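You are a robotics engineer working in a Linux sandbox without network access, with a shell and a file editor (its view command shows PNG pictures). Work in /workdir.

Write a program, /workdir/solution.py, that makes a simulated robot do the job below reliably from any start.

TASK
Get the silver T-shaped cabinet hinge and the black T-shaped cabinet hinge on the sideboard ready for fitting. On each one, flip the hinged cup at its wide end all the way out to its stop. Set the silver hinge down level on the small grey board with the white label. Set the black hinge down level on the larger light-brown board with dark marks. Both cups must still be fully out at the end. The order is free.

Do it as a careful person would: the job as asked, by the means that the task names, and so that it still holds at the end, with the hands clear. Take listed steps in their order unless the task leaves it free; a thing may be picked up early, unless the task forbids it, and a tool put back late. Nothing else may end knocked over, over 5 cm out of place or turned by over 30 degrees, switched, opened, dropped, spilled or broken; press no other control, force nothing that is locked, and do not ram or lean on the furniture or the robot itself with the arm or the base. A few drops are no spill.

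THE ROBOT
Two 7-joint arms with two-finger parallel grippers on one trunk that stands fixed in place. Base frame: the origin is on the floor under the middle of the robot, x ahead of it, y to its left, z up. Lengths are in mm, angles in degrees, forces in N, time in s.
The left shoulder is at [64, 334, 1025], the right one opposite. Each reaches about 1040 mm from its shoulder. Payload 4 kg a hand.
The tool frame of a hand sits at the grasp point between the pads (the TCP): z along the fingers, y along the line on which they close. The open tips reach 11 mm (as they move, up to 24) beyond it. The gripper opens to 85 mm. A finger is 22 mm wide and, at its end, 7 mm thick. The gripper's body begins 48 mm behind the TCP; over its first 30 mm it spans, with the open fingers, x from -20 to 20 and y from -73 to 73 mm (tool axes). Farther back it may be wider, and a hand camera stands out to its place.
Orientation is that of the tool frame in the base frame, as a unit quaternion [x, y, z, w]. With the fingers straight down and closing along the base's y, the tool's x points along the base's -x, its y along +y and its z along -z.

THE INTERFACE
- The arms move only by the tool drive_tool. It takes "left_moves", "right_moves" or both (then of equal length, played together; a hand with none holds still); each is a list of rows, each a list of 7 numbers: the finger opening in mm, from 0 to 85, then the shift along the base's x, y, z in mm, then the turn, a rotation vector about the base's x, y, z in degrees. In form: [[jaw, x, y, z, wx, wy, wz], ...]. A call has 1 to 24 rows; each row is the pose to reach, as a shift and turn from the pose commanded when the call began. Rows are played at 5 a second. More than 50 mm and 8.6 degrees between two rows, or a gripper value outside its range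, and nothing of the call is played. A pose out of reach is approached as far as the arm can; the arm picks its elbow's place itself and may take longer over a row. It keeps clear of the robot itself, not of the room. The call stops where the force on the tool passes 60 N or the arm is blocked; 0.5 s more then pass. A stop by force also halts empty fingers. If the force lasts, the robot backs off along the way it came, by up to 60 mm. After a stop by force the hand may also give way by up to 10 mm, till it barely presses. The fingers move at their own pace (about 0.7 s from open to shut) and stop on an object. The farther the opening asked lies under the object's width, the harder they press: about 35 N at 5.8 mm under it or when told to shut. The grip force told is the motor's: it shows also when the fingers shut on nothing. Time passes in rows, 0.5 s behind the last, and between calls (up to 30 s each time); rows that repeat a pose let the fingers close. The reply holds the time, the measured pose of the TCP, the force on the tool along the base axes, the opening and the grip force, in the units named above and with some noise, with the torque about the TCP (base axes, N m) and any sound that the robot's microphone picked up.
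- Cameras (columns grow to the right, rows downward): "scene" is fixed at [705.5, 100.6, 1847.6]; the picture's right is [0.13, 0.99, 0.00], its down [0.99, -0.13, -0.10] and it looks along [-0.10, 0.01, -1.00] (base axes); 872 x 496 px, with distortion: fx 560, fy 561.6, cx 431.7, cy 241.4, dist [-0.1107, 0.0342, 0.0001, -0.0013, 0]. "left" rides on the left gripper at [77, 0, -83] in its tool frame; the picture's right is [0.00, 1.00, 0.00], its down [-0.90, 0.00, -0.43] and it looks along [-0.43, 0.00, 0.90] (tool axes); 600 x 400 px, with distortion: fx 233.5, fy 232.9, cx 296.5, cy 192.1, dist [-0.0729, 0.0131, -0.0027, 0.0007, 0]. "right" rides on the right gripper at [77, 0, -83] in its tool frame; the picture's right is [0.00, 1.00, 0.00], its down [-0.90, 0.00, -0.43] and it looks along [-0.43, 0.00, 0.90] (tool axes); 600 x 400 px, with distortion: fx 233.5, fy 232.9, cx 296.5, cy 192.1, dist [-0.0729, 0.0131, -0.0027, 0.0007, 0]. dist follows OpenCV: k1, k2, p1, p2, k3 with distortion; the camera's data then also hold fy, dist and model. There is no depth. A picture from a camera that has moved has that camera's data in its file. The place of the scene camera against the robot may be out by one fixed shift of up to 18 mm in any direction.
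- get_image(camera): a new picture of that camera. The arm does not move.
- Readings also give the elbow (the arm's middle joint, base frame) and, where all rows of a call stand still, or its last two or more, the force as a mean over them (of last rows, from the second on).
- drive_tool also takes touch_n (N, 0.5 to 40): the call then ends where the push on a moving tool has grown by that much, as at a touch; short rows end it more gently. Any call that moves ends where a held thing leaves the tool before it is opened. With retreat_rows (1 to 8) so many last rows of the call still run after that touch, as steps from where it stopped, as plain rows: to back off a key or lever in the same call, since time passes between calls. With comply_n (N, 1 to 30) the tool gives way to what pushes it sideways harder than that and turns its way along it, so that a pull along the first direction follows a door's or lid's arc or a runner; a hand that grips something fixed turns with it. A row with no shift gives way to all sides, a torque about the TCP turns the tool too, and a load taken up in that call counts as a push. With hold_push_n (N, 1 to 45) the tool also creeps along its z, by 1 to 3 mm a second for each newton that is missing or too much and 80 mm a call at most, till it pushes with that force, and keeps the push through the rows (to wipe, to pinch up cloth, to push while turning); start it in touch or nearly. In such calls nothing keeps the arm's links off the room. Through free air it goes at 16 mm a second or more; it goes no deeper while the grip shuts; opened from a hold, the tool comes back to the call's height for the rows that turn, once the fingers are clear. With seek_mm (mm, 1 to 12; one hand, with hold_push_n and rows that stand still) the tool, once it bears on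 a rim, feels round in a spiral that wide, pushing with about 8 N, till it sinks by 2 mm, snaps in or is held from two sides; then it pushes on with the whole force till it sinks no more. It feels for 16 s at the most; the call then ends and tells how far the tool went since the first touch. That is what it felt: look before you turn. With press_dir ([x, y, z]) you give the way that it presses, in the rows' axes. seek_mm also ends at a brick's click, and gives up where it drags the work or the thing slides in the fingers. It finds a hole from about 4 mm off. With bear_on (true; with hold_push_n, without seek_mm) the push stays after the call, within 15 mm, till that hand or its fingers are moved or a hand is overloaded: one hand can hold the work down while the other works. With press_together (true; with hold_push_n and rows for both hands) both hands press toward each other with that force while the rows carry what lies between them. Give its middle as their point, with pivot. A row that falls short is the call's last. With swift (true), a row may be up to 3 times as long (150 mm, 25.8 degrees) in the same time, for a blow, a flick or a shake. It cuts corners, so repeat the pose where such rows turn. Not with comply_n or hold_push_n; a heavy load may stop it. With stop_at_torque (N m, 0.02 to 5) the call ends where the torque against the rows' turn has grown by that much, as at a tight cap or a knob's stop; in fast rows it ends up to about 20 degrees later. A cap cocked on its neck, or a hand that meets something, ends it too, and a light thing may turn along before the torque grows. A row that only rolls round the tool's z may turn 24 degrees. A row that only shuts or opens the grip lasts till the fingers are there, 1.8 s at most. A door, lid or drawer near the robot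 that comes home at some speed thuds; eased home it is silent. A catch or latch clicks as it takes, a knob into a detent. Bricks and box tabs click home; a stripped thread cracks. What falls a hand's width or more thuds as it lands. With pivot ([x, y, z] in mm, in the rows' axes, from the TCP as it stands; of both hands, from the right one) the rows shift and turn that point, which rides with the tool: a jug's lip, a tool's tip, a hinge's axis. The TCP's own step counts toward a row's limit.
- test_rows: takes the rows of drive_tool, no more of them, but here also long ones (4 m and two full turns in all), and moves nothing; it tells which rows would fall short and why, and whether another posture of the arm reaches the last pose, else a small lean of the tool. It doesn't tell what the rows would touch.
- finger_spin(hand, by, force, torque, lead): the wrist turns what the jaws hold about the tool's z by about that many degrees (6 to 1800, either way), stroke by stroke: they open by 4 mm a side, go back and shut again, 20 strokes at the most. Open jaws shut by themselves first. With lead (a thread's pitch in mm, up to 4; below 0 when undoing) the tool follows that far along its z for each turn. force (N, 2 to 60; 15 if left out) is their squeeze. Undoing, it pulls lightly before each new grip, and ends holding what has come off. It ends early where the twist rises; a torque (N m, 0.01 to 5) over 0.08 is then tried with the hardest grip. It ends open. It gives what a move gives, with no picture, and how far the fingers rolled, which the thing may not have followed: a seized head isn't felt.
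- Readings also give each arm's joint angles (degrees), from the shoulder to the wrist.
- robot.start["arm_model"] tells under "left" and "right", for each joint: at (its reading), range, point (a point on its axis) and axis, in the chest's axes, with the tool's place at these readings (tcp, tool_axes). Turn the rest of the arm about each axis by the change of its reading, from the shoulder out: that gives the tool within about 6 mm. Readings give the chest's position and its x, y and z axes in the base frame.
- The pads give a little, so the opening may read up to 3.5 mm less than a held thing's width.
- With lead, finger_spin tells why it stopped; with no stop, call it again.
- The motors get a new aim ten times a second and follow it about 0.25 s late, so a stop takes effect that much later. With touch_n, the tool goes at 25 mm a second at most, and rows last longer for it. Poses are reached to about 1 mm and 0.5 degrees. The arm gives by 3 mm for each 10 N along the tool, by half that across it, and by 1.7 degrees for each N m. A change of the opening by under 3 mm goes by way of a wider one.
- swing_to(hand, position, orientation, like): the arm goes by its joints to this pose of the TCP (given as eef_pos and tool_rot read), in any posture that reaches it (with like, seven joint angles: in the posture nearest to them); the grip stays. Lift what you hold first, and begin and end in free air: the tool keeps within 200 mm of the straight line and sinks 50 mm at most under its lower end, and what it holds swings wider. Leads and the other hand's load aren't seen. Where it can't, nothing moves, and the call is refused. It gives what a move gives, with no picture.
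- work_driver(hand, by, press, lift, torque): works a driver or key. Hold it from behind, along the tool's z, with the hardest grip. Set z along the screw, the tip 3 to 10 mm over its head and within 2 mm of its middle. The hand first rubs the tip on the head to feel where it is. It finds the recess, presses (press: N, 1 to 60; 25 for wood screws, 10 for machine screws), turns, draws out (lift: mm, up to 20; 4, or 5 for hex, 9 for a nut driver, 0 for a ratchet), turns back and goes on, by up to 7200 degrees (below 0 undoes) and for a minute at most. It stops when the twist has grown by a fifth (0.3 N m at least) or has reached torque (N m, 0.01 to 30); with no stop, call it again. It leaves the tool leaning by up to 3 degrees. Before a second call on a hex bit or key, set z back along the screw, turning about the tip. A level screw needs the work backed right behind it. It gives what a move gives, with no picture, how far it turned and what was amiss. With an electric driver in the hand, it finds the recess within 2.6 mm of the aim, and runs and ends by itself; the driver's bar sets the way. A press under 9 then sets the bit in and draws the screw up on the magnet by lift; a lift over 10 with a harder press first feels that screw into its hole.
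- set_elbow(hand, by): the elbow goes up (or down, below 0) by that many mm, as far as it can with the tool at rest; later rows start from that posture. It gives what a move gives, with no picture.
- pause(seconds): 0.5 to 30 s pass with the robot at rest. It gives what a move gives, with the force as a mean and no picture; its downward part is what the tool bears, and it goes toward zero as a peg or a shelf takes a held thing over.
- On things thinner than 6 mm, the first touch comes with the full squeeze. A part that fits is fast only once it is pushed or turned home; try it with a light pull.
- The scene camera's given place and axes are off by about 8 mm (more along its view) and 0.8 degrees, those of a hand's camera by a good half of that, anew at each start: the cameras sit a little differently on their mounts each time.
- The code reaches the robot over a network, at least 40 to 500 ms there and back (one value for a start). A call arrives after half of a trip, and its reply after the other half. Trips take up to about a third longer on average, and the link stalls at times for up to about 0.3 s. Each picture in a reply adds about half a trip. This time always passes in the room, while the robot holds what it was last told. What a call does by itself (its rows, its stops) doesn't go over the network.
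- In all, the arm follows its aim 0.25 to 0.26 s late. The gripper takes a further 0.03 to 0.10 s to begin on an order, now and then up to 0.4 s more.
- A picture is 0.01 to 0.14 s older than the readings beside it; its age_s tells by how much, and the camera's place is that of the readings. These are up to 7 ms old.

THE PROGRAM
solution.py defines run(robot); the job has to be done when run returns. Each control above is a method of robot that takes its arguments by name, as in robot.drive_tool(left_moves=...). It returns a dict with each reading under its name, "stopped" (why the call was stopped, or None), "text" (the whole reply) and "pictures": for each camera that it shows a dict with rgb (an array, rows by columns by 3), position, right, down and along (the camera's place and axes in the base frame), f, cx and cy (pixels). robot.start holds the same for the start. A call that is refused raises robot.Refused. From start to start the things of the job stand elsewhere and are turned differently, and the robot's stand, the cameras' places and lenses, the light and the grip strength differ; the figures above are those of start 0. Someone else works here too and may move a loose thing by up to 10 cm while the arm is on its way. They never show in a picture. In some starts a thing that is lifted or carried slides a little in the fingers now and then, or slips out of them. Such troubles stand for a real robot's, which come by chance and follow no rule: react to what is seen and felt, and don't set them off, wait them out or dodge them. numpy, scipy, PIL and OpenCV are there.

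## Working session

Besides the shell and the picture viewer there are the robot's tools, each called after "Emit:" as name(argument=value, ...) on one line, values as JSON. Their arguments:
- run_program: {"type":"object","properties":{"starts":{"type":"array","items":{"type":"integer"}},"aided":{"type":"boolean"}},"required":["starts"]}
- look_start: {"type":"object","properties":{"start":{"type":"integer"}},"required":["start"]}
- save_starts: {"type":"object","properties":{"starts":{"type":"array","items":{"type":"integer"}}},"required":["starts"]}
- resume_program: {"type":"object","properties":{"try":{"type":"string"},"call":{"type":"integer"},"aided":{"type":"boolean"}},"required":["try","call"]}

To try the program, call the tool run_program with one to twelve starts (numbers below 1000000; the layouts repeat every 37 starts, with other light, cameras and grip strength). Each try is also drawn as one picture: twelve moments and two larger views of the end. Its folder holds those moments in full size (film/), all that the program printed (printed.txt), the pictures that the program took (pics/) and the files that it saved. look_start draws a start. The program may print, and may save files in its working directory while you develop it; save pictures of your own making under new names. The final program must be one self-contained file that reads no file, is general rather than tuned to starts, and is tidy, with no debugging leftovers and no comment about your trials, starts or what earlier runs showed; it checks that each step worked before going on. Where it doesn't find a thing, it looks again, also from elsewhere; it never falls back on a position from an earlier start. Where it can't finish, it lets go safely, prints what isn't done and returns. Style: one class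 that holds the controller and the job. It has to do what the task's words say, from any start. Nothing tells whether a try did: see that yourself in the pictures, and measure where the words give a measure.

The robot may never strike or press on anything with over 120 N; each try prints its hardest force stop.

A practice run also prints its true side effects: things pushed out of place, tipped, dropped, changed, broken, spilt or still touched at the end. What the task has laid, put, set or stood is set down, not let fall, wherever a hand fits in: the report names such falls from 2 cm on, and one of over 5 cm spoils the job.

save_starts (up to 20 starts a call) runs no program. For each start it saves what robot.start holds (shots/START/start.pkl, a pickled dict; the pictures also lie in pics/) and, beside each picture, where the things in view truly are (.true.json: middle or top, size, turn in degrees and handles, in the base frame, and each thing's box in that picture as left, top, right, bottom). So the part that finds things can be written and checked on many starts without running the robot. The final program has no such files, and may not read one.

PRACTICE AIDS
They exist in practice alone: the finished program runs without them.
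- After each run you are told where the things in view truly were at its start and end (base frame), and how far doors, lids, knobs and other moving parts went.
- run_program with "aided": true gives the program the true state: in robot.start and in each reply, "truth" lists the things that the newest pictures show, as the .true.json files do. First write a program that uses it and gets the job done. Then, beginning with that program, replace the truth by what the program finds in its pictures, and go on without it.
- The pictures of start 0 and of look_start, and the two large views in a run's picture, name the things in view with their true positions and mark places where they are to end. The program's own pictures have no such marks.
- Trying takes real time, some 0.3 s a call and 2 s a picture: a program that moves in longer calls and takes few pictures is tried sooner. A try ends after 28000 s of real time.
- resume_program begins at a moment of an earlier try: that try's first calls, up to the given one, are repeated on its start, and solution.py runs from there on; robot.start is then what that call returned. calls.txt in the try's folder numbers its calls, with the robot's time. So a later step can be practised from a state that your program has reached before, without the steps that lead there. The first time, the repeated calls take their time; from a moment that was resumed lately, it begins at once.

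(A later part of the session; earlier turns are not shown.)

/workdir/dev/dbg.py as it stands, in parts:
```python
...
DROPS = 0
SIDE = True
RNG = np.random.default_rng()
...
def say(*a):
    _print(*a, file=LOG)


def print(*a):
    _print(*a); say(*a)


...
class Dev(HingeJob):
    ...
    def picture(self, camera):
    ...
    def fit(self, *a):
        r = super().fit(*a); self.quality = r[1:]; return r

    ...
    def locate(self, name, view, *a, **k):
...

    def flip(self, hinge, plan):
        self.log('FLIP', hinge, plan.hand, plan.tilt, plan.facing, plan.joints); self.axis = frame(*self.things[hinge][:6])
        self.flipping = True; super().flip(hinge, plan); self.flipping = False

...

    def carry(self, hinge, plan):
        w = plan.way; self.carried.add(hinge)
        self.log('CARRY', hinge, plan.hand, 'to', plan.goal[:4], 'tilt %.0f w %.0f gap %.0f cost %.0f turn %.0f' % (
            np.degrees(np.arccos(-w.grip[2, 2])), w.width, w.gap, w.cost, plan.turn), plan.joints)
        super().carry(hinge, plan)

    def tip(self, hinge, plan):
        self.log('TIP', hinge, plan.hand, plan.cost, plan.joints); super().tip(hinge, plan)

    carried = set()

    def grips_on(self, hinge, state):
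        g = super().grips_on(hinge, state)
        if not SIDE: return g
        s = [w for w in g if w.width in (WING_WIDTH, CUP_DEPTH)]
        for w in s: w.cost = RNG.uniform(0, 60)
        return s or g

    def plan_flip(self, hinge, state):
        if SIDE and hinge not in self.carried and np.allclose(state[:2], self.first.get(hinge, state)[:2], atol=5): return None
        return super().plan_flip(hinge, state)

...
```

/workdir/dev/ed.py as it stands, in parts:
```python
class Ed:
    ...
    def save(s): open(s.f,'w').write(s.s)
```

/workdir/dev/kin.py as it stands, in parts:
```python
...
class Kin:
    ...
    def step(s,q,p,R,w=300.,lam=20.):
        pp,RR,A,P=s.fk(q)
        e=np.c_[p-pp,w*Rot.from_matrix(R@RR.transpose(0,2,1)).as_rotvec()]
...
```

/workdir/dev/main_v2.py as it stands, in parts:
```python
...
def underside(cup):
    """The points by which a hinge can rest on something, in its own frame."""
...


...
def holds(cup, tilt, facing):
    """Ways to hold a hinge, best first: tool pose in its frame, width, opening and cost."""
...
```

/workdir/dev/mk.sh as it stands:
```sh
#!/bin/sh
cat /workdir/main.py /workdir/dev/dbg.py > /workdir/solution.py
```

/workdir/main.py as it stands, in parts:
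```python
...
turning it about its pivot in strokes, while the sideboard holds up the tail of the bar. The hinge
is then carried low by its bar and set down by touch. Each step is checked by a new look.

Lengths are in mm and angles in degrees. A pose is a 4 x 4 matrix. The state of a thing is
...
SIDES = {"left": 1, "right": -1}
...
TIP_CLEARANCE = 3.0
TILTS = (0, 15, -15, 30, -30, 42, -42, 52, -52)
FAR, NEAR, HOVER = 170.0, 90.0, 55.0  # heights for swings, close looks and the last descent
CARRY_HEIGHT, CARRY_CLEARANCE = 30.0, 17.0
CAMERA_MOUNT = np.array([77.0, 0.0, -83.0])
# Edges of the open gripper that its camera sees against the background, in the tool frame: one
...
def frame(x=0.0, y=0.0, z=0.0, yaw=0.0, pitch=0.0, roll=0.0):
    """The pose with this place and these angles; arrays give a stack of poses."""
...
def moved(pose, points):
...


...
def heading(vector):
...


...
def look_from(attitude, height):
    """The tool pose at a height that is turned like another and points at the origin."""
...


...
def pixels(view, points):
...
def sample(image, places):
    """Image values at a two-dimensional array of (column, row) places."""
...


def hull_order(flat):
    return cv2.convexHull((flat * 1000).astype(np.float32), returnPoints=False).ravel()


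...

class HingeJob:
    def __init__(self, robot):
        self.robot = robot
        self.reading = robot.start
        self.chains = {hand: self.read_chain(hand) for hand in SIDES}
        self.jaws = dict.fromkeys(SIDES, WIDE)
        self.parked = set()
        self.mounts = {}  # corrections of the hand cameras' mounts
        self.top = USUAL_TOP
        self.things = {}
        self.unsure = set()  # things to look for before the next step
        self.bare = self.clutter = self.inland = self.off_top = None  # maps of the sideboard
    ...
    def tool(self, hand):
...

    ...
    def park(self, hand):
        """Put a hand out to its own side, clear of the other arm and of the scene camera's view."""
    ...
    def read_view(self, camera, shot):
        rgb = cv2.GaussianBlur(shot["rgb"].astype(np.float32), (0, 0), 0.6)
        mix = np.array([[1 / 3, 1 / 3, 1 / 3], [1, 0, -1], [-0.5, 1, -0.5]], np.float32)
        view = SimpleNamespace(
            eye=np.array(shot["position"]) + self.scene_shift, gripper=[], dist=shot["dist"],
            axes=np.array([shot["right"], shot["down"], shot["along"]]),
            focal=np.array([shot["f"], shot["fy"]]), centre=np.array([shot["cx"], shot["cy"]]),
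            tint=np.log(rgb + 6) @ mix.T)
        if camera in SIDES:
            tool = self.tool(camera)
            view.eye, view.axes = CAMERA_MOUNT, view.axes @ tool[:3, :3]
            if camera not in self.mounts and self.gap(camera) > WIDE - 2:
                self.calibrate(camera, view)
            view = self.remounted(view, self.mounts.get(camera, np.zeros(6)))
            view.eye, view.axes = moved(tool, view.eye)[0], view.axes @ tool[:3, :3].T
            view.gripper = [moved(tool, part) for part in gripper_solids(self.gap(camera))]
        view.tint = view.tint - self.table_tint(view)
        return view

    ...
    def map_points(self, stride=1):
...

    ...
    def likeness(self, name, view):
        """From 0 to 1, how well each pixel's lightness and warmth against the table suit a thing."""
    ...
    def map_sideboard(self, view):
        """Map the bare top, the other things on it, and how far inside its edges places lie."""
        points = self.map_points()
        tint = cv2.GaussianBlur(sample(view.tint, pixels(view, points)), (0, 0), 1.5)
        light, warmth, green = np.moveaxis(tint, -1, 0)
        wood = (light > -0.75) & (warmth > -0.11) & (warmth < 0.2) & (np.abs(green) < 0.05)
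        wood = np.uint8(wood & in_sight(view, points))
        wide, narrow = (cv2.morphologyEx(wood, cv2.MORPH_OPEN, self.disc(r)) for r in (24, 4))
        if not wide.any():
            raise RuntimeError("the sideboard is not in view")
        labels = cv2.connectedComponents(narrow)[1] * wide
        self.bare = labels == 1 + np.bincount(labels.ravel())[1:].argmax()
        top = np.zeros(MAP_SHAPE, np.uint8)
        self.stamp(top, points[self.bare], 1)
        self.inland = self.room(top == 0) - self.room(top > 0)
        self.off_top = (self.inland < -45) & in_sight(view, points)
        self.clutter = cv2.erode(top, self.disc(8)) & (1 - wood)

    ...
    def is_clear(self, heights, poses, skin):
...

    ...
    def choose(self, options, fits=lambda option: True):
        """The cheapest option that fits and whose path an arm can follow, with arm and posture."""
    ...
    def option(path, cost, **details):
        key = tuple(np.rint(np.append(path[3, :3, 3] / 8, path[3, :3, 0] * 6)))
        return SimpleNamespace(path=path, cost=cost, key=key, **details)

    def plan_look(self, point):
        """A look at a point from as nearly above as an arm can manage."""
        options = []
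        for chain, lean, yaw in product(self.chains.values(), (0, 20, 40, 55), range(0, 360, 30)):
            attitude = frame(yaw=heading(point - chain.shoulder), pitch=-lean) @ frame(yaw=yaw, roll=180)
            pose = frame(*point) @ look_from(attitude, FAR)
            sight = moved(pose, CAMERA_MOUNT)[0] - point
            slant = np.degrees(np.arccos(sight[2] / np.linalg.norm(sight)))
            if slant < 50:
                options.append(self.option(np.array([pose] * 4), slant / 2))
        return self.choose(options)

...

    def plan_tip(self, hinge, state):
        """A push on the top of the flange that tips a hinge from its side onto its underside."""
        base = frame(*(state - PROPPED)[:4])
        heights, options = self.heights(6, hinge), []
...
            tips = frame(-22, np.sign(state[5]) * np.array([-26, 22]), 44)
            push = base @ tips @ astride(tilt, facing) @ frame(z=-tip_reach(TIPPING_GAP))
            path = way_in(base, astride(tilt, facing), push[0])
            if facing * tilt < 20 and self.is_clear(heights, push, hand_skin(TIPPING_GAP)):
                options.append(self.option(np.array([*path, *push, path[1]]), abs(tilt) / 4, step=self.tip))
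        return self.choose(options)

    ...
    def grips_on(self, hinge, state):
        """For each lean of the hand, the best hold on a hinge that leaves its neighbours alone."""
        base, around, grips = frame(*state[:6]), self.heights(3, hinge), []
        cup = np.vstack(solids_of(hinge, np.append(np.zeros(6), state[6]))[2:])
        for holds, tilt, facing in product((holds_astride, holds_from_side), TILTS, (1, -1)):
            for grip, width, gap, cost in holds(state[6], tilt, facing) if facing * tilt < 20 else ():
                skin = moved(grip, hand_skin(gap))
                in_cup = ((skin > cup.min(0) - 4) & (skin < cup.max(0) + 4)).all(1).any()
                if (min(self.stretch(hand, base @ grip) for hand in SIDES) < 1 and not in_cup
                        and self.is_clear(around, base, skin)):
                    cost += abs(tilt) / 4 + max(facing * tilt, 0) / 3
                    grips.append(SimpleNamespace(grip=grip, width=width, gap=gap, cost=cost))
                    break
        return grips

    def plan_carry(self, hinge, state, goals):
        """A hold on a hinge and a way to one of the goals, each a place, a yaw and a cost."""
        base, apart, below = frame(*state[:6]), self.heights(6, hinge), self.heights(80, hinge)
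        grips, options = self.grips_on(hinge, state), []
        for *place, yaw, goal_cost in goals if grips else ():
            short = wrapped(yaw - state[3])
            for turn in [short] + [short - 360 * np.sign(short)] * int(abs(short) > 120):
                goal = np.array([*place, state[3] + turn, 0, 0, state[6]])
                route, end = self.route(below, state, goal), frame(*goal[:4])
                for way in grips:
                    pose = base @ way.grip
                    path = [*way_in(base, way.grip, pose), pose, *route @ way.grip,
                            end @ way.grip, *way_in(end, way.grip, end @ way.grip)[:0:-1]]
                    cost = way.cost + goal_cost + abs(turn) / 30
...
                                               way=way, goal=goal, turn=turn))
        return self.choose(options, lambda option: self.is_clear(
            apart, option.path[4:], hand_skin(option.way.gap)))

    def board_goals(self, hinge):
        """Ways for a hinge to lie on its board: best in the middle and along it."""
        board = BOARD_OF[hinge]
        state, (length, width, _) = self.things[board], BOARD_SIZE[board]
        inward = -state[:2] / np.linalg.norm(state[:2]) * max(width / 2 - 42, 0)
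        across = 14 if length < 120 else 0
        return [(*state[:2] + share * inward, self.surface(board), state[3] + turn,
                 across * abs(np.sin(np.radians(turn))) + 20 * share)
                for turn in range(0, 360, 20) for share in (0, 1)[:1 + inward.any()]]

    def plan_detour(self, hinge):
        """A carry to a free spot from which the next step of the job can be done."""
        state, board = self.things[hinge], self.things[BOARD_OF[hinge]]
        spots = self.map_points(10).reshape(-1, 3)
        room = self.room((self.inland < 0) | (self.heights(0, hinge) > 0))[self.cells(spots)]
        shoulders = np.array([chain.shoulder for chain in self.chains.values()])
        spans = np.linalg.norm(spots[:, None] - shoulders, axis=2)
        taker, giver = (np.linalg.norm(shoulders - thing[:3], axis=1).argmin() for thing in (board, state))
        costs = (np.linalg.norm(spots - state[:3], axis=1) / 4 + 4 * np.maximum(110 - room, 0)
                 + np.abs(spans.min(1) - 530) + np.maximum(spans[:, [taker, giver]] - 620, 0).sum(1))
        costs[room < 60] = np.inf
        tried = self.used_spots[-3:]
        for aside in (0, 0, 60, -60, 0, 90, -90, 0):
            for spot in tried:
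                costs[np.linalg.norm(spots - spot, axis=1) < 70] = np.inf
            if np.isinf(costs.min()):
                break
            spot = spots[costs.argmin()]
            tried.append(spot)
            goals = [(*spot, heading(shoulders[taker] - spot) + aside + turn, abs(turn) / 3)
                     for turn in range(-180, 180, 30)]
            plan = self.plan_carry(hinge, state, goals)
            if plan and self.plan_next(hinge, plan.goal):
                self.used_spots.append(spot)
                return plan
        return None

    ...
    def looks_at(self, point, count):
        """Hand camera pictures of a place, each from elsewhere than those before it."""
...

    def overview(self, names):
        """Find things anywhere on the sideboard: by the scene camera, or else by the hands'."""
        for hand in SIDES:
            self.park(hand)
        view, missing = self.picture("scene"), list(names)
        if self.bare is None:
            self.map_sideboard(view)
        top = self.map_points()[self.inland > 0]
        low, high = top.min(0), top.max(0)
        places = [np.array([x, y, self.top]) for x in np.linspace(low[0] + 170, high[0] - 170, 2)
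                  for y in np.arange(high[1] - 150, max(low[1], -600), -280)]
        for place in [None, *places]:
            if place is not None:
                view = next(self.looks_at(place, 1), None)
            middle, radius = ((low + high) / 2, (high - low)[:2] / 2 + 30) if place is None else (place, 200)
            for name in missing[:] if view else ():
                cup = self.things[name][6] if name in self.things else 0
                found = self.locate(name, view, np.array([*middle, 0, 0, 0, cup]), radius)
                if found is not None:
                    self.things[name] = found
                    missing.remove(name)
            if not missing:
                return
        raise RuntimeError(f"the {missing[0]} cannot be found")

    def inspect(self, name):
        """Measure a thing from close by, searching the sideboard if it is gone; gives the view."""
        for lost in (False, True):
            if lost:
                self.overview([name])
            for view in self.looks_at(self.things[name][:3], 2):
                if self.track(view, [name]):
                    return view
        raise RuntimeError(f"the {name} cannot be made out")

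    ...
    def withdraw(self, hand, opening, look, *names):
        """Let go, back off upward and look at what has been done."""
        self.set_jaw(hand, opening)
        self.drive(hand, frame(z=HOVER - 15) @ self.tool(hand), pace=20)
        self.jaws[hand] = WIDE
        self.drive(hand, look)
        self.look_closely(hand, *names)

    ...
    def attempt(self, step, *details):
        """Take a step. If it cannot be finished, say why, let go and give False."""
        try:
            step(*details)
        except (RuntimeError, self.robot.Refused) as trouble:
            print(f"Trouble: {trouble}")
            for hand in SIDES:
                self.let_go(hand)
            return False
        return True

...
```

```bash
cd /workdir && cp main.py dev/main_v3.py && awk 'length>100 {print FILENAME":"FNR": "$0}' main.py; python3 -m pyflakes main.py 2>&1 | head; wc -l main.py
```

```text
main.py:363:             rates = np.concatenate([np.cross(axes, tools[:, None, :3, 3] - points), lever * axes], 2)
main.py:580:         """From 0 to 1, how well each pixel's lightness and warmth against the table suit a thing."""
main.py:615:         steps = np.gradient(cv2.GaussianBlur(sample(self.likeness(name, view), places), (0, 0), 1.3))
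main.py:619:         grain = [cv2.GaussianBlur(np.float32(part), (0, 0), 1.0) for part in (slope.real, slope.imag)]
main.py:620:         evidence = np.float32(np.dstack([-3.5 * steps[0], -3.5 * steps[1], *grain]) * seen[..., None])
main.py:673:                 return np.append((miss * normals).sum(1) * trust, (state - prior)[free] / spread[free])
main.py:675:             result = least_squares(misfit, state[free], loss="cauchy", f_scale=0.3 * reach, xtol=1e-5)
main.py:858:             attitude = frame(yaw=heading(point - chain.shoulder), pitch=-lean) @ frame(yaw=yaw, roll=180)
main.py:881:             path += [*strokes[0, ::8], *strokes[-1, ::8], frame(z=HOVER - 20) @ strokes[-1, -1], path[1]]
main.py:882:             if max(facing * tilt, facing * (tilt + 38)) < 29 and self.is_clear(heights, strokes, skin):
main.py:896:                 options.append(self.option(np.array([*path, *push, path[1]]), abs(tilt) / 4, step=self.tip))
main.py:917:             for grip, width, gap, cost in holds(state[6], tilt, facing) if facing * tilt < 20 else ():
main.py:963:         taker, giver = (np.linalg.norm(shoulders - thing[:3], axis=1).argmin() for thing in (board, state))
main.py:965:                  + np.abs(spans.min(1) - 530) + np.maximum(spans[:, [taker, giver]] - 620, 0).sum(1))
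main.py:1024:             middle, radius = ((low + high) / 2, (high - low)[:2] / 2 + 30) if place is None else (place, 200)
main.py:1057:                 self.things[name] = self.fit(name, view, self.things[name], (30, 30, 30, 9, 0, 0, 0))[0]
python3.13: No module named pyflakes
1255 main.py
```

```bash
cd /workdir && cat > /tmp/e1.py <<'E'
import sys; sys.path.insert(0,'/workdir')
from dev.ed import Ed
e=Ed()
e.rep('''is then carried low by its bar and set down by touch. Each step is checked by a new look.
''','''is then carried low by its bar and set down by touch. A hinge that lies badly for a step is first
moved to a better spot, and one that fell on its side is tipped back. Each step is checked by a
new look, and the next one is planned from what that shows.
''')
e.rep('''            rates = np.concatenate([np.cross(axes, tools[:, None, :3, 3] - points), lever * axes], 2)
''','''            rates = np.dstack([np.cross(axes, tools[:, None, :3, 3] - points), lever * axes])
''')
e.rep("From 0 to 1, how well each pixel's lightness and warmth against the table suit a thing.","From 0 to 1, how well each pixel's colour against the sideboard's suits a thing.")
e.rep('''        steps = np.gradient(cv2.GaussianBlur(sample(self.likeness(name, view), places), (0, 0), 1.3))
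''','''        steps = np.gradient(blurred(-3.5 * sample(self.likeness(name, view), places), 1.3))
''')
e.rep('''        grain = [cv2.GaussianBlur(np.float32(part), (0, 0), 1.0) for part in (slope.real, slope.imag)]
        evidence = np.float32(np.dstack([-3.5 * steps[0], -3.5 * steps[1], *grain]) * seen[..., None])
''','''        grain = blurred(np.dstack([slope.real, slope.imag]), 1.0)
        evidence = np.dstack([*steps, grain]) * seen[..., None]
''')
e.rep('''cv2.GaussianBlur(shot["rgb"].astype(np.float32), (0, 0), 0.6)''','''blurred(shot["rgb"], 0.6)''')
e.rep("cv2.GaussianBlur(sample(view.tint, pixels(view, points)), (0, 0), 1.5)","blurred(sample(view.tint, pixels(view, points)), 1.5)")
e.rep('''def hull_order(flat):''','''def blurred(image, width):
    return cv2.GaussianBlur(np.float32(image), (0, 0), width)


def hull_order(flat):''')
e.rep('''                return np.append((miss * normals).sum(1) * trust, (state - prior)[free] / spread[free])

            result = least_squares(misfit, state[free], loss="cauchy", f_scale=0.3 * reach, xtol=1e-5)
''','''                drift = (state - prior)[free] / spread[free]
                return np.append((miss * normals).sum(1) * trust, drift)

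            result = least_squares(misfit, state[free], loss="cauchy", f_scale=0.3 * reach,
                                   xtol=1e-5)
''')
e.rep('''            attitude = frame(yaw=heading(point - chain.shoulder), pitch=-lean) @ frame(yaw=yaw, roll=180)
            pose = frame(*point) @ look_from(attitude, FAR)
''','''            leaning = frame(yaw=heading(point - chain.shoulder), pitch=-lean)
            pose = frame(*point) @ look_from(leaning @ frame(yaw=yaw, roll=180), FAR)
''')
e.rep("self.option(np.array([pose] * 4), slant / 2)","self.option([pose] * 4, slant / 2)")
e.rep('''        key = tuple(np.rint(np.append(path[3, :3, 3] / 8, path[3, :3, 0] * 6)))
''','''        """A way to do a step. The fourth pose of its path is where the work begins."""
        path = np.array(path)
        key = tuple(np.rint(np.append(path[3, :3, 3] / 8, path[3, :3, 0] * 6)))
''')
e.cut('''            path += [*strokes[0, ::8]''','''    def plan_tip''','''            path += [*strokes[0, ::8], *strokes[-1, ::8], frame(z=RETREAT) @ strokes[-1, -1]]
            camera_dip = max(facing * tilt, facing * (tilt + 38))
            if camera_dip < 29 and self.is_clear(heights, strokes, skin):
                options.append(self.option([*path, path[1]], abs(tilt + 20) / 3, step=self.flip,
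                                           tilt=tilt, facing=facing))
        return self.choose(options)

''')
e.rep("FAR, NEAR, HOVER = 170.0, 90.0, 55.0  # heights for swings, close looks and the last descent\n",
      "FAR, NEAR = 170.0, 90.0  # heights for swings and for close looks\nHOVER, RETREAT = 55.0, 40.0  # straight ways down to a grip and up from it\n")
e.rep("frame(z=HOVER - 15) @ self.tool(hand)","frame(z=RETREAT) @ self.tool(hand)")
e.rep("self.option(np.array([*path, *push, path[1]]), abs(tilt) / 4, step=self.tip)","self.option([*path, *push, path[1]], abs(tilt) / 4, step=self.tip)")
e.rep('''            for grip, width, gap, cost in holds(state[6], tilt, facing) if facing * tilt < 20 else ():
''','''            for grip, width, gap, cost in holds(state[6], tilt, facing):
''')
e.rep("        for holds, tilt, facing in product((holds_astride, holds_from_side), TILTS, (1, -1)):","        for holds, (tilt, facing) in product((holds_astride, holds_from_side), LEANS):")
e.rep("        for tilt, facing in product(TILTS, (1, -1)):","        for tilt, facing in LEANS:")
e.rep("            if facing * tilt < 20 and self.is_clear(heights, push","            if self.is_clear(heights, push")
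e.rep("TILTS = (0, 15, -15, 30, -30, 42, -42, 52, -52)\n","""# Tilts of a hand and the sides that its camera can be on without coming too low.
LEANS = [(tilt, facing) for tilt in (0, 15, -15, 30, -30, 42, -42, 52, -52) for facing in (1, -1)
         if facing * tilt < 20]
""")
e.rep('''                    options.append(self.option(np.array(path), cost, step=self.carry,
                                               way=way, goal=goal, turn=turn))''','''                    options.append(self.option(path, cost, step=self.carry, way=way, goal=goal,
                                               turn=turn))''')
e.rep("+ 20 * share)","+ 40 * share)")
e.cut("        taker, giver =","        costs[room < 60]",'''        taker, giver = (np.linalg.norm(shoulders - thing[:3], axis=1).argmin()
                        for thing in (board, state))
        costs = (np.linalg.norm(spots - state[:3], axis=1) / 4 + 4 * np.maximum(110 - room, 0)
                 + np.abs(spans.min(1) - EASY_REACH)
                 + np.maximum(spans[:, [taker, giver]] - EASY_REACH - 90, 0).sum(1))
''')
e.rep("CAMERA_MOUNT =","EASY_REACH = 530.0  # from a shoulder\nCAMERA_MOUNT =")
e.cut("    def overview(self, names):","    def inspect",'''    def wide_views(self):
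        """Pictures that cover the sideboard, each with the middle and radius of its part."""
        for hand in SIDES:
            self.park(hand)
        view = self.picture("scene")
        if self.bare is None:
            self.map_sideboard(view)
        top = self.map_points()[self.inland > 0]
        yield view, (top.min(0) + top.max(0)) / 2, np.ptp(top, axis=0)[:2] / 2 + 30
        places = self.map_points(110)[self.inland[::110, ::110] > -60]
        for place in sorted(places, key=np.linalg.norm):
            for view in self.looks_at(place, 1):
                yield view, place, 200

    def overview(self, names):
        """Find things anywhere on the sideboard: by the scene camera, or else by the hands'."""
        missing = list(names)
        for view, middle, radius in self.wide_views():
            for name in missing[:]:
                cup = self.things[name][6] if name in self.things else 0
                found = self.locate(name, view, np.array([*middle, 0, 0, 0, cup]), radius)
                if found is not None:
                    self.things[name] = found
                    missing.remove(name)
            if not missing:
                return
        raise RuntimeError(f"the {missing[0]} cannot be found")

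''')
e.rep('''                self.things[name] = self.fit(name, view, self.things[name], (30, 30, 30, 9, 0, 0, 0))[0]
                levels.append(self.things[name][2])
''','''                board, _, _ = self.fit(name, view, self.things[name], (30, 30, 30, 9, 0, 0, 0))
                self.things[name] = board
                levels.append(board[2])
''')
e.rep("except (RuntimeError, self.robot.Refused) as trouble:","except Exception as trouble:")
e.rep('''class HingeJob:
''','''class HingeJob:
    """The controller of both arms and the job that it does with them."""

''')
e.rep('''    def flip(self, hinge, plan):
''','''    def flip(self, hinge, plan):
        """Turn a cup out stroke by stroke; in the last one the pads slip as it meets its stop."""
''')
e.rep('''    def tip(self, hinge, plan):
''','''    def tip(self, hinge, plan):
        """Tip a hinge that lies on its side back onto its underside."""
''')
e.rep('''    def carry(self, hinge, plan):
''','''    def carry(self, hinge, plan):
        """Pick a hinge up and set it down at the plan's goal, following its board if that moved."""
''')
e.save()
e=Ed('/workdir/dev/dbg.py')
e.rep("SIDE = True","SIDE = False")
e.rep('''    carried = set()
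''','''    carried = set()

    def let_go(self, hand):
        say(traceback.format_exc()); super().let_go(hand)
''')
e.save()
E
python3 /tmp/e1.py; awk 'length>100 {print FNR": "$0}' main.py; cat > dev/unused.py <<'E'
import ast,re,sys
s=open('/workdir/main.py').read(); t=ast.parse(s)
names=set()
for n in ast.walk(t):
    if isinstance(n,(ast.FunctionDef,ast.ClassDef)): names.add(n.name)
    if isinstance(n,ast.Name) and isinstance(n.ctx,ast.Store): names.add(n.id)
    if isinstance(n,ast.alias): names.add(n.asname or n.name)
    if isinstance(n,ast.Attribute) and isinstance(n.ctx,ast.Store): names.add(n.attr)
print('once:',[n for n in names if len(re.findall(r'\b'+n+r'\b',s))<2])
for f in ast.walk(t):
    if isinstance(f,ast.FunctionDef):
        st={n.id for n in ast.walk(f) if isinstance(n,ast.Name) and isinstance(n.ctx,ast.Store)}|{a.arg for a in f.args.args}
        ld={n.id for n in ast.walk(f) if isinstance(n,ast.Name) and isinstance(n.ctx,ast.Load)}
        if st-ld-{'_'}: print(f.name,st-ld-{'_'})
E
python3 dev/unused.py; sh dev/mk.sh; time OMP_NUM_THREADS=1 OPENBLAS_NUM_THREADS=1 python3 -m dev.t14 | awk '{printf "%s ", $0; if (NR%2==0) print ""}' | tr -d "'[],"
```

```text
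once: ['__init__']
Still running in the background as job /tmp/bash_jobs.1000/902c29c44668 (pid 4922).
```

```bash
cd /workdir; J=/tmp/bash_jobs.1000/902c29c44668; ls $J; cat $J/rc 2>/dev/null; tail -n 60 $J/stdout | cut -c1-160; tail -n 5 $J/stderr; ps aux | grep -c "dev.t14"; wc -l main.py; cat dev/mk.sh; head -30 dev/dbg.py
```

```text
pid
stderr
stdout
waiter
once: ['__init__']
2
1281 main.py
#!/bin/sh
cat /workdir/main.py /workdir/dev/dbg.py > /workdir/solution.py


# ---- development wrapper ----
import pickle, time, traceback
np.set_printoptions(precision=1, suppress=True, linewidth=200)


def true_states(things, known):
    out = {}
    cups = [t for t in things if t['name'] == 'cup hinge cup']
    for t in things:
        c = np.array(t['centre'], float)
        if t['name'] == 'board coupon': out['grey board'] = np.array([c[0], c[1], c[2] - 9, t['yaw'], 0, 0, 0.])
        if t['name'] == 'rough beech front': out['brown board'] = np.array([c[0], c[1], c[2] - 10, t['yaw'], 0, 0, 0.])
    hs = [t for t in things if t['name'] == 'cup hinge']
    for k, t in enumerate(hs):
        c = np.array(t['centre'], float); a = np.radians(t['yaw'])
        cu = [u for u in cups if np.linalg.norm(np.array(u['pivot']) - c) < 47]
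        st = np.array([c[0] - 13 * np.cos(a), c[1] - 13 * np.sin(a), c[2] - 7, t['yaw'], t['tilt'], 0, cu[0]['now'] if cu else np.nan])
        n = list(BOARD_OF)[k] if len(hs) == 2 else min(BOARD_OF, key=lambda n: np.linalg.norm(known[n][:2] - c[:2]) if n in known else 1e9)
        out[n] = st
    return out


CRUTCH = False
DROPS = 0
SIDE = False
RNG = np.random.default_rng()
```

```bash
cd /workdir; cat dev/t14.py; ps aux | grep "dev.t14" | head; sed -n 1,420p main.py
```

```text
from dev.off import *
import glob
for f in sorted(glob.glob('runs/0*/shot01.pkl')):
    j,v,o=replay(f); j.things={}; top=j.map_points()[j.inland>0]; lo,hi=top.min(0),top.max(0); out=[]
    for n in THINGS:
        r=j.locate(n,v,np.array([*(lo+hi)/2,0,0,0,0]),(hi-lo)[:2]/2+30)
        if r is None: out.append('NONE'); continue
        j.things[n]=r; out.append('%.2f %2.0f'%(j.match(n,v,r)[0],np.linalg.norm((r-o['truth'][n])[:2])))
    print(f[5:16],out)
agent     5085  0.0  0.0   4320  2652 ?        S    21:13   0:00 grep dev.t14
"""Flip the cups of two cabinet hinges out to their stops and set each hinge on its board.

The scene camera finds the things roughly. The hand cameras, calibrated on their own fingers,
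measure them by fitting their outlines. A cup is flipped by gripping the ends of its flange and
turning it about its pivot in strokes, while the sideboard holds up the tail of the bar. The hinge
is then carried low by its bar and set down by touch. A hinge that lies badly for a step is first
moved to a better spot, and one that fell on its side is tipped back. Each step is checked by a
new look, and the next one is planned from what that shows.

Lengths are in mm and angles in degrees. A pose is a 4 x 4 matrix. The state of a thing is
(x, y, z, yaw, pitch, roll, cup angle); its origin lies under its middle, and the x axis of a
hinge runs from the cup to the tail.
"""
from functools import cache
from itertools import product
from types import SimpleNamespace

import cv2
import numpy as np
from scipy.optimize import least_squares, linprog
from scipy.spatial.transform import Rotation

SIDES = {"left": 1, "right": -1}
BOARD_OF = {"silver hinge": "grey board", "black hinge": "brown board"}
BOARD_SIZE = {"grey board": (100, 80, 18), "brown board": (200, 140, 20)}
THINGS = (*BOARD_SIZE, *BOARD_OF)
USUAL_TOP = 920.0  # first guess at the height of a sideboard, measured before anything is touched
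CLUTTER_HEIGHT = 45.0  # assumed for whatever else lies on it

PIVOT = np.array([-31.0, 0.0, 14.0])
FLANGE_MIDDLE = np.array([-43.0, 0.0, 13.0])
BAR_ENDS = np.array([[-20.0, 0.0, 0.0], [46.0, 0.0, 0.0]])
CUP_WALL = np.array([(-40 + 17 * np.cos(angle), 17 * np.sin(angle), z)
                     for angle in np.radians(np.arange(0, 360, 22.5)) for z in (1, 11.3)])
CENTRE_OF_MASS = np.array([-7.0, 0.0, 14.0])
PROPPED = np.array([0, 0, 20, 0, 16, 0, 0])  # on its side, a hinge is propped up by its flange
CUP_STOP, OVERTURN, LONGEST_STROKE = 100.0, 15.0, 40.0
FLANGE_WIDTH, WING_WIDTH, BAR_WIDTH, CUP_DEPTH = 62.0, 24.0, 17.0, 13.0

WIDE, FLANGE_GAP, TIPPING_GAP = 85.0, 75.0, 50.0  # finger openings
TIP_CLEARANCE = 3.0
# Tilts of a hand and the sides that its camera can be on without coming too low.
LEANS = [(tilt, facing) for tilt in (0, 15, -15, 30, -30, 42, -42, 52, -52) for facing in (1, -1)
         if facing * tilt < 20]
FAR, NEAR = 170.0, 90.0  # heights for swings and for close looks
HOVER, RETREAT = 55.0, 40.0  # straight ways down to a grip and up from it
CARRY_HEIGHT, CARRY_CLEARANCE = 30.0, 17.0
EASY_REACH = 530.0  # from a shoulder
CAMERA_MOUNT = np.array([77.0, 0.0, -83.0])
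# Edges of the open gripper that its camera sees against the background, in the tool frame: one
# half, in order along the outline.
GRIPPER_EDGES = np.array([
    [[11.0, 48.9, 1.5], [11.0, 48.9, 6.3]],
    [[11.0, 48.3, 7.4], [11.0, 42.5, 7.4]],
    [[4.0, 42.5, 10.7], [-6.0, 42.5, 10.7]],
    [[-10.3, 42.5, 0.0], [-10.3, 42.5, -24.0]],
    [[9.4, 15.0, -48.0], [9.4, 8.5, -48.0]],
    [[9.0, 6.8, -48.0], [5.9, 1.0, -48.0]],
])

MAP_CORNER, MAP_CELL, MAP_SHAPE = np.array([-100.0, -1000.0]), 2.0, (700, 1000)
JOINT_RESERVE = np.array([[6, 6], [6, 6], [6, 6], [18, 6], [6, 6], [5, 5], [7, 7]])


def first(entry):
    return entry[0]


def frame(x=0.0, y=0.0, z=0.0, yaw=0.0, pitch=0.0, roll=0.0):
    """The pose with this place and these angles; arrays give a stack of poses."""
    values = np.stack(np.broadcast_arrays(x, y, z, yaw, pitch, roll), -1).astype(float)
    flat = values.reshape(-1, 6)
    poses = np.tile(np.eye(4), (len(flat), 1, 1))
    poses[:, :3, :3] = Rotation.from_euler("ZYX", flat[:, 3:], degrees=True).as_matrix()
    poses[:, :3, 3] = flat[:, :3]
    return poses.reshape(*values.shape[:-1], 4, 4)


def moved(pose, points):
    return points @ np.swapaxes(pose[..., :3, :3], -1, -2) + pose[..., None, :3, 3]


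def turn_between(one, other):
    """The rotation vector, in base axes, that turns one pose into another."""
    turn = other[..., :3, :3] @ np.swapaxes(one[..., :3, :3], -1, -2)
    return Rotation.from_matrix(turn).as_rotvec(degrees=True)


def turned(vector):
    return Rotation.from_rotvec(vector, degrees=True).as_matrix()


def wrapped(angle):
    return (angle + 180.0) % 360.0 - 180.0


def heading(vector):
    return np.degrees(np.arctan2(vector[..., 1], vector[..., 0]))


def box(xs, ys, zs):
    return np.array(list(product(xs, ys, zs)), float)


def about_pivot(angle):
    return frame(*PIVOT, pitch=angle) @ frame(*-PIVOT)


def solids_of(name, state):
    """The convex parts of a thing, each as its corners in the base frame."""
    if name in BOARD_SIZE:
        length, width, height = BOARD_SIZE[name]
        levels = (height,) if name == "grey board" else (2, height)  # only its face is grey
        parts = [box((-length / 2, length / 2), (-width / 2, width / 2), levels)]
    else:
        flange = box((-54.8, -31.2), (-31, 31), (11.5, 13.2))
        swing = about_pivot(state[6])
        bar = np.vstack([box((-19, 45), (-8, 8), (4, 13.3)), box((-19, 45), (-6, 6), (0.5,))])
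        link = box((-36, -7), (-5.5, 5.5), (12, 16))
        parts = [bar, link, moved(swing, CUP_WALL), moved(swing, flange)]
    pose = frame(*state[:6])
    return [moved(pose, part) for part in parts]


def supports(cup):
    """The points by which a hinge can rest on something, in its own frame."""
    flange = box((-55, -31), np.linspace(-31, 31, 17), (11.5,))
    return np.vstack([box(np.linspace(-20, 46, 34), (-8, 0, 8), (0, 13)),
                      moved(about_pivot(cup), np.vstack([flange, CUP_WALL]))])


def tip_reach(gap):
    """How far the finger tips stand beyond the TCP at this opening."""
    link = 57.15
    return 24.4 - link + np.sqrt(link ** 2 - (gap / 2 - 5) ** 2)


def hand_boxes(gap):
    """Extents in the tool frame: pads, their backs and links, then body, wrist and camera."""
    half, tip = gap / 2, tip_reach(gap)
    boxes = []
    for side in (-1, 1):
        boxes += [((-11, 11), (side * half, side * (half + 7)), (tip - 38, tip)),
                  ((-9, 9), (side * (half + 7), side * (half + 13)), (tip - 38, tip - 12)),
                  ((-20, 20), (side * half * 0.4, side * max(half + 31, 52)), (-70, tip - 40))]
    return boxes + [((-22, 22), (-40, 40), (-80, -48)), ((-46, 46), (-46, 46), (-300, -80)),
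                    ((40, 105), (-28, 28), (-130, -65))]


@cache
def hand_skin(gap):
    """Points all over the outside of a hand, in the tool frame."""
    points = []
    for extents in hand_boxes(gap):
        step = 6 if np.ptp(extents[1]) < 10 else 14
        ticks = [np.linspace(a, b, int(abs(b - a) / step) + 2) for a, b in extents]
        grid = box(*ticks)
        points.append(grid[(np.isclose(grid, grid[0]) | np.isclose(grid, grid[-1])).any(1)])
    return np.vstack(points)


def gripper_solids(gap):
    """The parts of a gripper that its own camera sees: body, fingers and links."""
    half, tip = gap / 2, tip_reach(gap)
    finger = np.vstack([box((-12, 12), (half - 1, half + 8), (tip - 39, tip + 1)),
                        box((-9, 9), (half + 14,), (tip - 39, tip - 14))])
    link = np.vstack([box((-15, 15), (half + 1, half + 31), (tip - 40,)),
                      box((-20, 20), (9, 62), (-75,))])
    body = box((-12, 11), (-34, 34), (-80, -47))
    return [body, finger, link, finger * (1, -1, 1), link * (1, -1, 1)]


def astride(tilt, facing):
    """The tool across a hinge, leaning toward its tail; facing 1 has the camera on that side."""
    return frame(pitch=tilt) @ frame(yaw=90 - 90 * facing, roll=180)


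def look_from(attitude, height):
    """The tool pose at a height that is turned like another and points at the origin."""
    return frame(*-attitude[:3, 3]) @ attitude @ frame(z=height / attitude[2, 2])


def way_in(base, attitude, grip):
    """The poses before a grip on the hinge at base: a swing's end, a close look, a hover."""
    near = base @ look_from(attitude, NEAR)
    far = near.copy()
    far[:3, 3] = base[:3, 3] + (-60, 0, FAR)
    return [far, near, frame(z=HOVER) @ grip]


def bar_grip(place, tilt, facing):
    """The tool pose, in a hinge's frame, that holds its bar."""
    lean = np.sin(np.radians(tilt))
    tips = frame(place - 12 * lean, 0, TIP_CLEARANCE + 11 * abs(lean))
    return tips @ astride(tilt, facing) @ frame(z=-tip_reach(BAR_WIDTH))


def flange_grip(cup, depth, tilt, facing):
    """The tool pose, in a hinge's frame, that holds the ends of its flange."""
    middle, lean = moved(about_pivot(cup), FLANGE_MIDDLE)[0], np.radians(tilt)
    depth = min(depth, (middle[2] - TIP_CLEARANCE - 11 * abs(np.sin(lean))) / np.cos(lean))
    return frame(*middle) @ astride(tilt, facing) @ frame(z=depth - tip_reach(FLANGE_WIDTH))


def holds_astride(cup, tilt, facing):
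    """Ways to hold a hinge, best first: tool pose in its frame, width, opening and cost."""
    for lift, gap, place in product((0, 5), (42, 28), (13, 24, 34, 2)):
        cost = 42 - gap + abs(place - 13) / 3 + 6 * lift
        yield frame(z=lift) @ bar_grip(place, tilt, facing), BAR_WIDTH, gap, cost
    for depth in (10, 4):
        yield flange_grip(cup, depth, tilt, facing), FLANGE_WIDTH, FLANGE_GAP, 45 - depth


def holds_from_side(cup, tilt, facing):
    """The same with the hand leaning to a side: a wing of a shut cup, or the top of an open one."""
    if cup < 15 and tilt:
        wing = frame(FLANGE_MIDDLE[0], yaw=90) @ bar_grip(25 * np.sign(tilt), tilt, facing)
        yield wing, WING_WIDTH, 50, 45
    elif cup > 75:
        top = about_pivot(cup) @ frame(-34, 0, 7, pitch=-90) @ frame(yaw=90)
        yield top @ bar_grip(0, tilt, facing), CUP_DEPTH, 42, 45


def flange_strokes(cup, tilt, facing):
    """Rows of tool poses, in a hinge's frame, that turn its cup on until the pads slip."""
    cup = min(cup, CUP_STOP - 10)
    count = int(np.ceil((CUP_STOP + OVERTURN - cup) / LONGEST_STROKE))
    sweep, share = (CUP_STOP + OVERTURN - cup) / count, np.linspace(0, 1, 9)
    stroke = frame(z=2 * share) @ about_pivot(sweep * share)
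    return np.array([stroke @ flange_grip(cup + sweep * n, 12, tilt, facing) for n in range(count)])


def rays(view, points):
    """Points of the base frame as directions of an ideal pinhole camera."""
    local = (points - view.eye) @ view.axes.T
    return local[..., :2] / np.maximum(local[..., 2:], 1.0)


def pixels(view, points):
    x, y = np.moveaxis(np.clip(rays(view, points), -2, 2), -1, 0)
    k1, k2, p1, p2, k3 = view.dist
    r = x * x + y * y
    radial = 1 + r * (k1 + r * (k2 + r * k3))
    bent = np.stack([x * radial + 2 * p1 * x * y + p2 * (r + 2 * x * x),
                     y * radial + 2 * p2 * x * y + p1 * (r + 2 * y * y)], -1)
    return bent * view.focal + view.centre


def sample(image, places):
    """Image values at a two-dimensional array of (column, row) places."""
    return cv2.remap(image, places.astype(np.float32), None, cv2.INTER_LINEAR,
                     borderMode=cv2.BORDER_REPLICATE)


def blurred(image, width):
    return cv2.GaussianBlur(np.float32(image), (0, 0), width)


def hull_order(flat):
    return cv2.convexHull((flat * 1000).astype(np.float32), returnPoints=False).ravel()


def covered(view, points, solids):
    """Which points lie, for this camera, within the outline of one of the solids."""
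    flat = rays(view, points)
    result = np.zeros(flat.shape[:-1], bool)
    for solid in solids:
        corners = rays(view, solid)
        corners = corners[hull_order(corners)]
        inward = (np.roll(corners, -1, 0) - corners) @ np.array([[0, 1], [-1, 0]])
        result |= (flat @ inward.T > (corners * inward).sum(1)).all(-1)
    return result


def in_sight(view, points, covers=()):
    places = pixels(view, points)
    inside = ((places > 3) & (places < np.array(view.tint.shape[1::-1]) - 4)).all(-1)
    return inside & ~covered(view, points, [*view.gripper, *covers])


def outline(view, solids, step):
    """Points along the joint outline of some solids, and their directions along it.

    Both are given as weights on the stacked corners, so that they follow a change of state.
    """
    corners = np.vstack(solids)
    unit, start_at, places, directions = np.eye(len(corners)), 0, [], []
    for solid in solids:
        order = start_at + hull_order(rays(view, solid))
        order = np.append(order, order[0])
        flat = rays(view, corners[order]) * np.linalg.norm(solid[0] - view.eye)
        way = np.append(0, np.cumsum(np.linalg.norm(np.diff(flat, axis=0), axis=1)))
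        index = np.interp(np.arange(step / 2, way[-1], step), way, np.arange(len(way)))
        side, share = index.astype(int), (index % 1)[:, None]
        start, end = unit[order[side]], unit[order[side + 1]]
        weights = start * (1 - share) + end * share
        free = ~covered(view, weights @ corners, [s for s in solids if s is not solid])
        places.append(weights[free])
        directions.append((end - start)[free])
        start_at += len(solid)
    return np.vstack(places), np.vstack(directions)


def outward(along):
    """Unit normals of an outline that runs clockwise in a picture."""
    return along[:, ::-1] * (1, -1) / np.maximum(np.linalg.norm(along, axis=1), 1e-9)[:, None]


def ramp(values, low, high):
    return np.clip((values - low) / (high - low), 0, 1)


def best_steps(strength, offsets):
    """Place and strength of the best edge on each search line; nearer edges are preferred."""
    best = (strength * np.exp(-0.5 * (offsets / offsets[-1]) ** 2)).argmax(1)
    return offsets[best], strength[np.arange(len(best)), best]


class HingeJob:
    """The controller of both arms and the job that it does with them."""

    def __init__(self, robot):
        self.robot = robot
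        self.reading = robot.start
        self.chains = {hand: self.read_chain(hand) for hand in SIDES}
        self.jaws = dict.fromkeys(SIDES, WIDE)
        self.parked = set()
        self.mounts = {}  # corrections of the hand cameras' mounts
        self.top = USUAL_TOP
        self.things = {}
        self.unsure = set()  # things to look for before the next step
        self.bare = self.clutter = self.inland = self.off_top = None  # maps of the sideboard
        self.scene_shift = np.zeros(3)
        self.at_stop = set()  # hinges whose cup was pressed to its stop
        self.jolted = set()  # hinges that fell or were held by the cup since
        self.failures = set()  # ways that did not work
        self.used_spots = []

    # Kinematics

    def read_chain(self, hand):
        model = self.robot.start["arm_model"][hand]
        chest = np.eye(4)
        chest[:3, :3] = np.transpose(self.robot.start["chest axes"])
        chest[:3, 3] = self.robot.start["chest position"]
        tool = frame(*model["tcp"])
        tool[:3, :3] = Rotation.from_matrix(np.transpose(model["tool_axes"])).as_matrix()
        axes = np.array(model["axis"]) @ chest[:3, :3].T
        points = moved(chest, np.array(model["point"]))
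        return SimpleNamespace(
            at=np.array(model["at"]), range=np.array(model["range"]), tool=chest @ tool,
            axes=axes / np.linalg.norm(axes, axis=1)[:, None], points=points, shoulder=points[1],
            length=np.linalg.norm(np.diff(points[[1, 3, 5]], axis=0), axis=1).sum(),
            wrist=np.linalg.norm(points[5] - (chest @ tool)[:3, 3]))

    def forward(self, hand, joints):
        """Tool poses, joint axes and joint points for a stack of postures."""
        chain = self.chains[hand]
        carried = np.tile(np.eye(4), (len(joints), 1, 1))
        axes, points = [], []
        for axis, point, change in zip(chain.axes, chain.points, (joints - chain.at).T):
            axes.append(carried[:, :3, :3] @ axis)
            points.append(carried[:, :3, :3] @ point + carried[:, :3, 3])
            carried[:, :3, :3] = carried[:, :3, :3] @ turned(np.outer(change, axis))
            carried[:, :3, 3] = points[-1] - carried[:, :3, :3] @ point
        return carried @ chain.tool, np.stack(axes, 1), np.stack(points, 1)

    def solve(self, hand, joints, poses, rounds):
        """Postures that reach the poses with the least motion, their errors and their elbows."""
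        lever = 300.0
        for _ in range(rounds):
            tools, axes, points = self.forward(hand, joints)
            error = np.c_[poses[:, :3, 3] - tools[:, :3, 3],
                          lever * np.radians(turn_between(tools, poses))]
            rates = np.dstack([np.cross(axes, tools[:, None, :3, 3] - points), lever * axes])
            gram = np.swapaxes(rates, 1, 2) @ rates + 15.0 ** 2 * np.eye(6)
            change = np.degrees(rates @ np.linalg.solve(gram, error[..., None]))[..., 0]
            joints = joints + change / np.maximum(1, np.abs(change).max(1, keepdims=True) / 25)
        return joints, np.linalg.norm(error, axis=1), points[:, 3]

    def postures(self, hand, poses, swivel):
        """Elbow-up postures for the poses, with the elbow leaning outward by about swivel."""
        chain, side = self.chains[hand], SIDES[hand]
        wrists = poses[:, :3, 3] - chain.wrist * poses[:, :3, 2]
        joints = np.tile([0.0, 25.0, 0.0, 75.0, 0.0, 75.0, 0.0], (len(poses), 1))
        joints[:, 0] = (heading(wrists - chain.shoulder) + side * swivel) * chain.axes[0, 2]
        joints[:, 2] = 1.3 * swivel * side * chain.axes[0, 2] * -np.sign(chain.axes[2, 2])
        tools, axes, _ = self.forward(hand, joints)
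        joints[:, 6] = (turn_between(tools, poses) * axes[:, 6]).sum(1)
        return wrapped(self.solve(hand, joints, poses, 12)[0])

    def strain(self, hand, joints, paths):
        """How near the arm comes to its limits along each path; infinite where it fails."""
        limits = self.chains[hand].range + JOINT_RESERVE * (1, -1)
        room = np.full(joints.shape, np.inf)
        sound = np.ones(len(joints), bool)
        for poses in np.swapaxes(paths, 0, 1):
            joints, error, elbows = self.solve(hand, joints, poses, 7)
            room = np.minimum(room, np.minimum(joints - limits[:, 0], limits[:, 1] - joints))
            room[:, 5] = np.minimum(room[:, 5], 8 + np.abs(joints[:, 5]))  # a straight wrist
            sound &= (error < 3) & (elbows[:, 2] > self.top + 170)
        return np.where(sound & (room > 0).all(1), np.maximum(20 - room, 0).sum(1), np.inf)

    def stretch(self, hand, poses):
        """The share of the arm's length that the poses take."""
        chain = self.chains[hand]
        wrists = poses[..., :3, 3] - chain.wrist * poses[..., :3, 2]
        return np.linalg.norm(wrists - chain.shoulder, axis=-1) / chain.length

    # Motion

    def tool(self, hand):
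        pose = frame(*self.reading[hand + "_eef_pos"])
        pose[:3, :3] = Rotation.from_quat(self.reading[hand + "_tool_rot"]).as_matrix()
        return pose

    def gap(self, hand):
        return self.reading[hand + "_finger_gap"]

    def rows(self, hand, poses):
```

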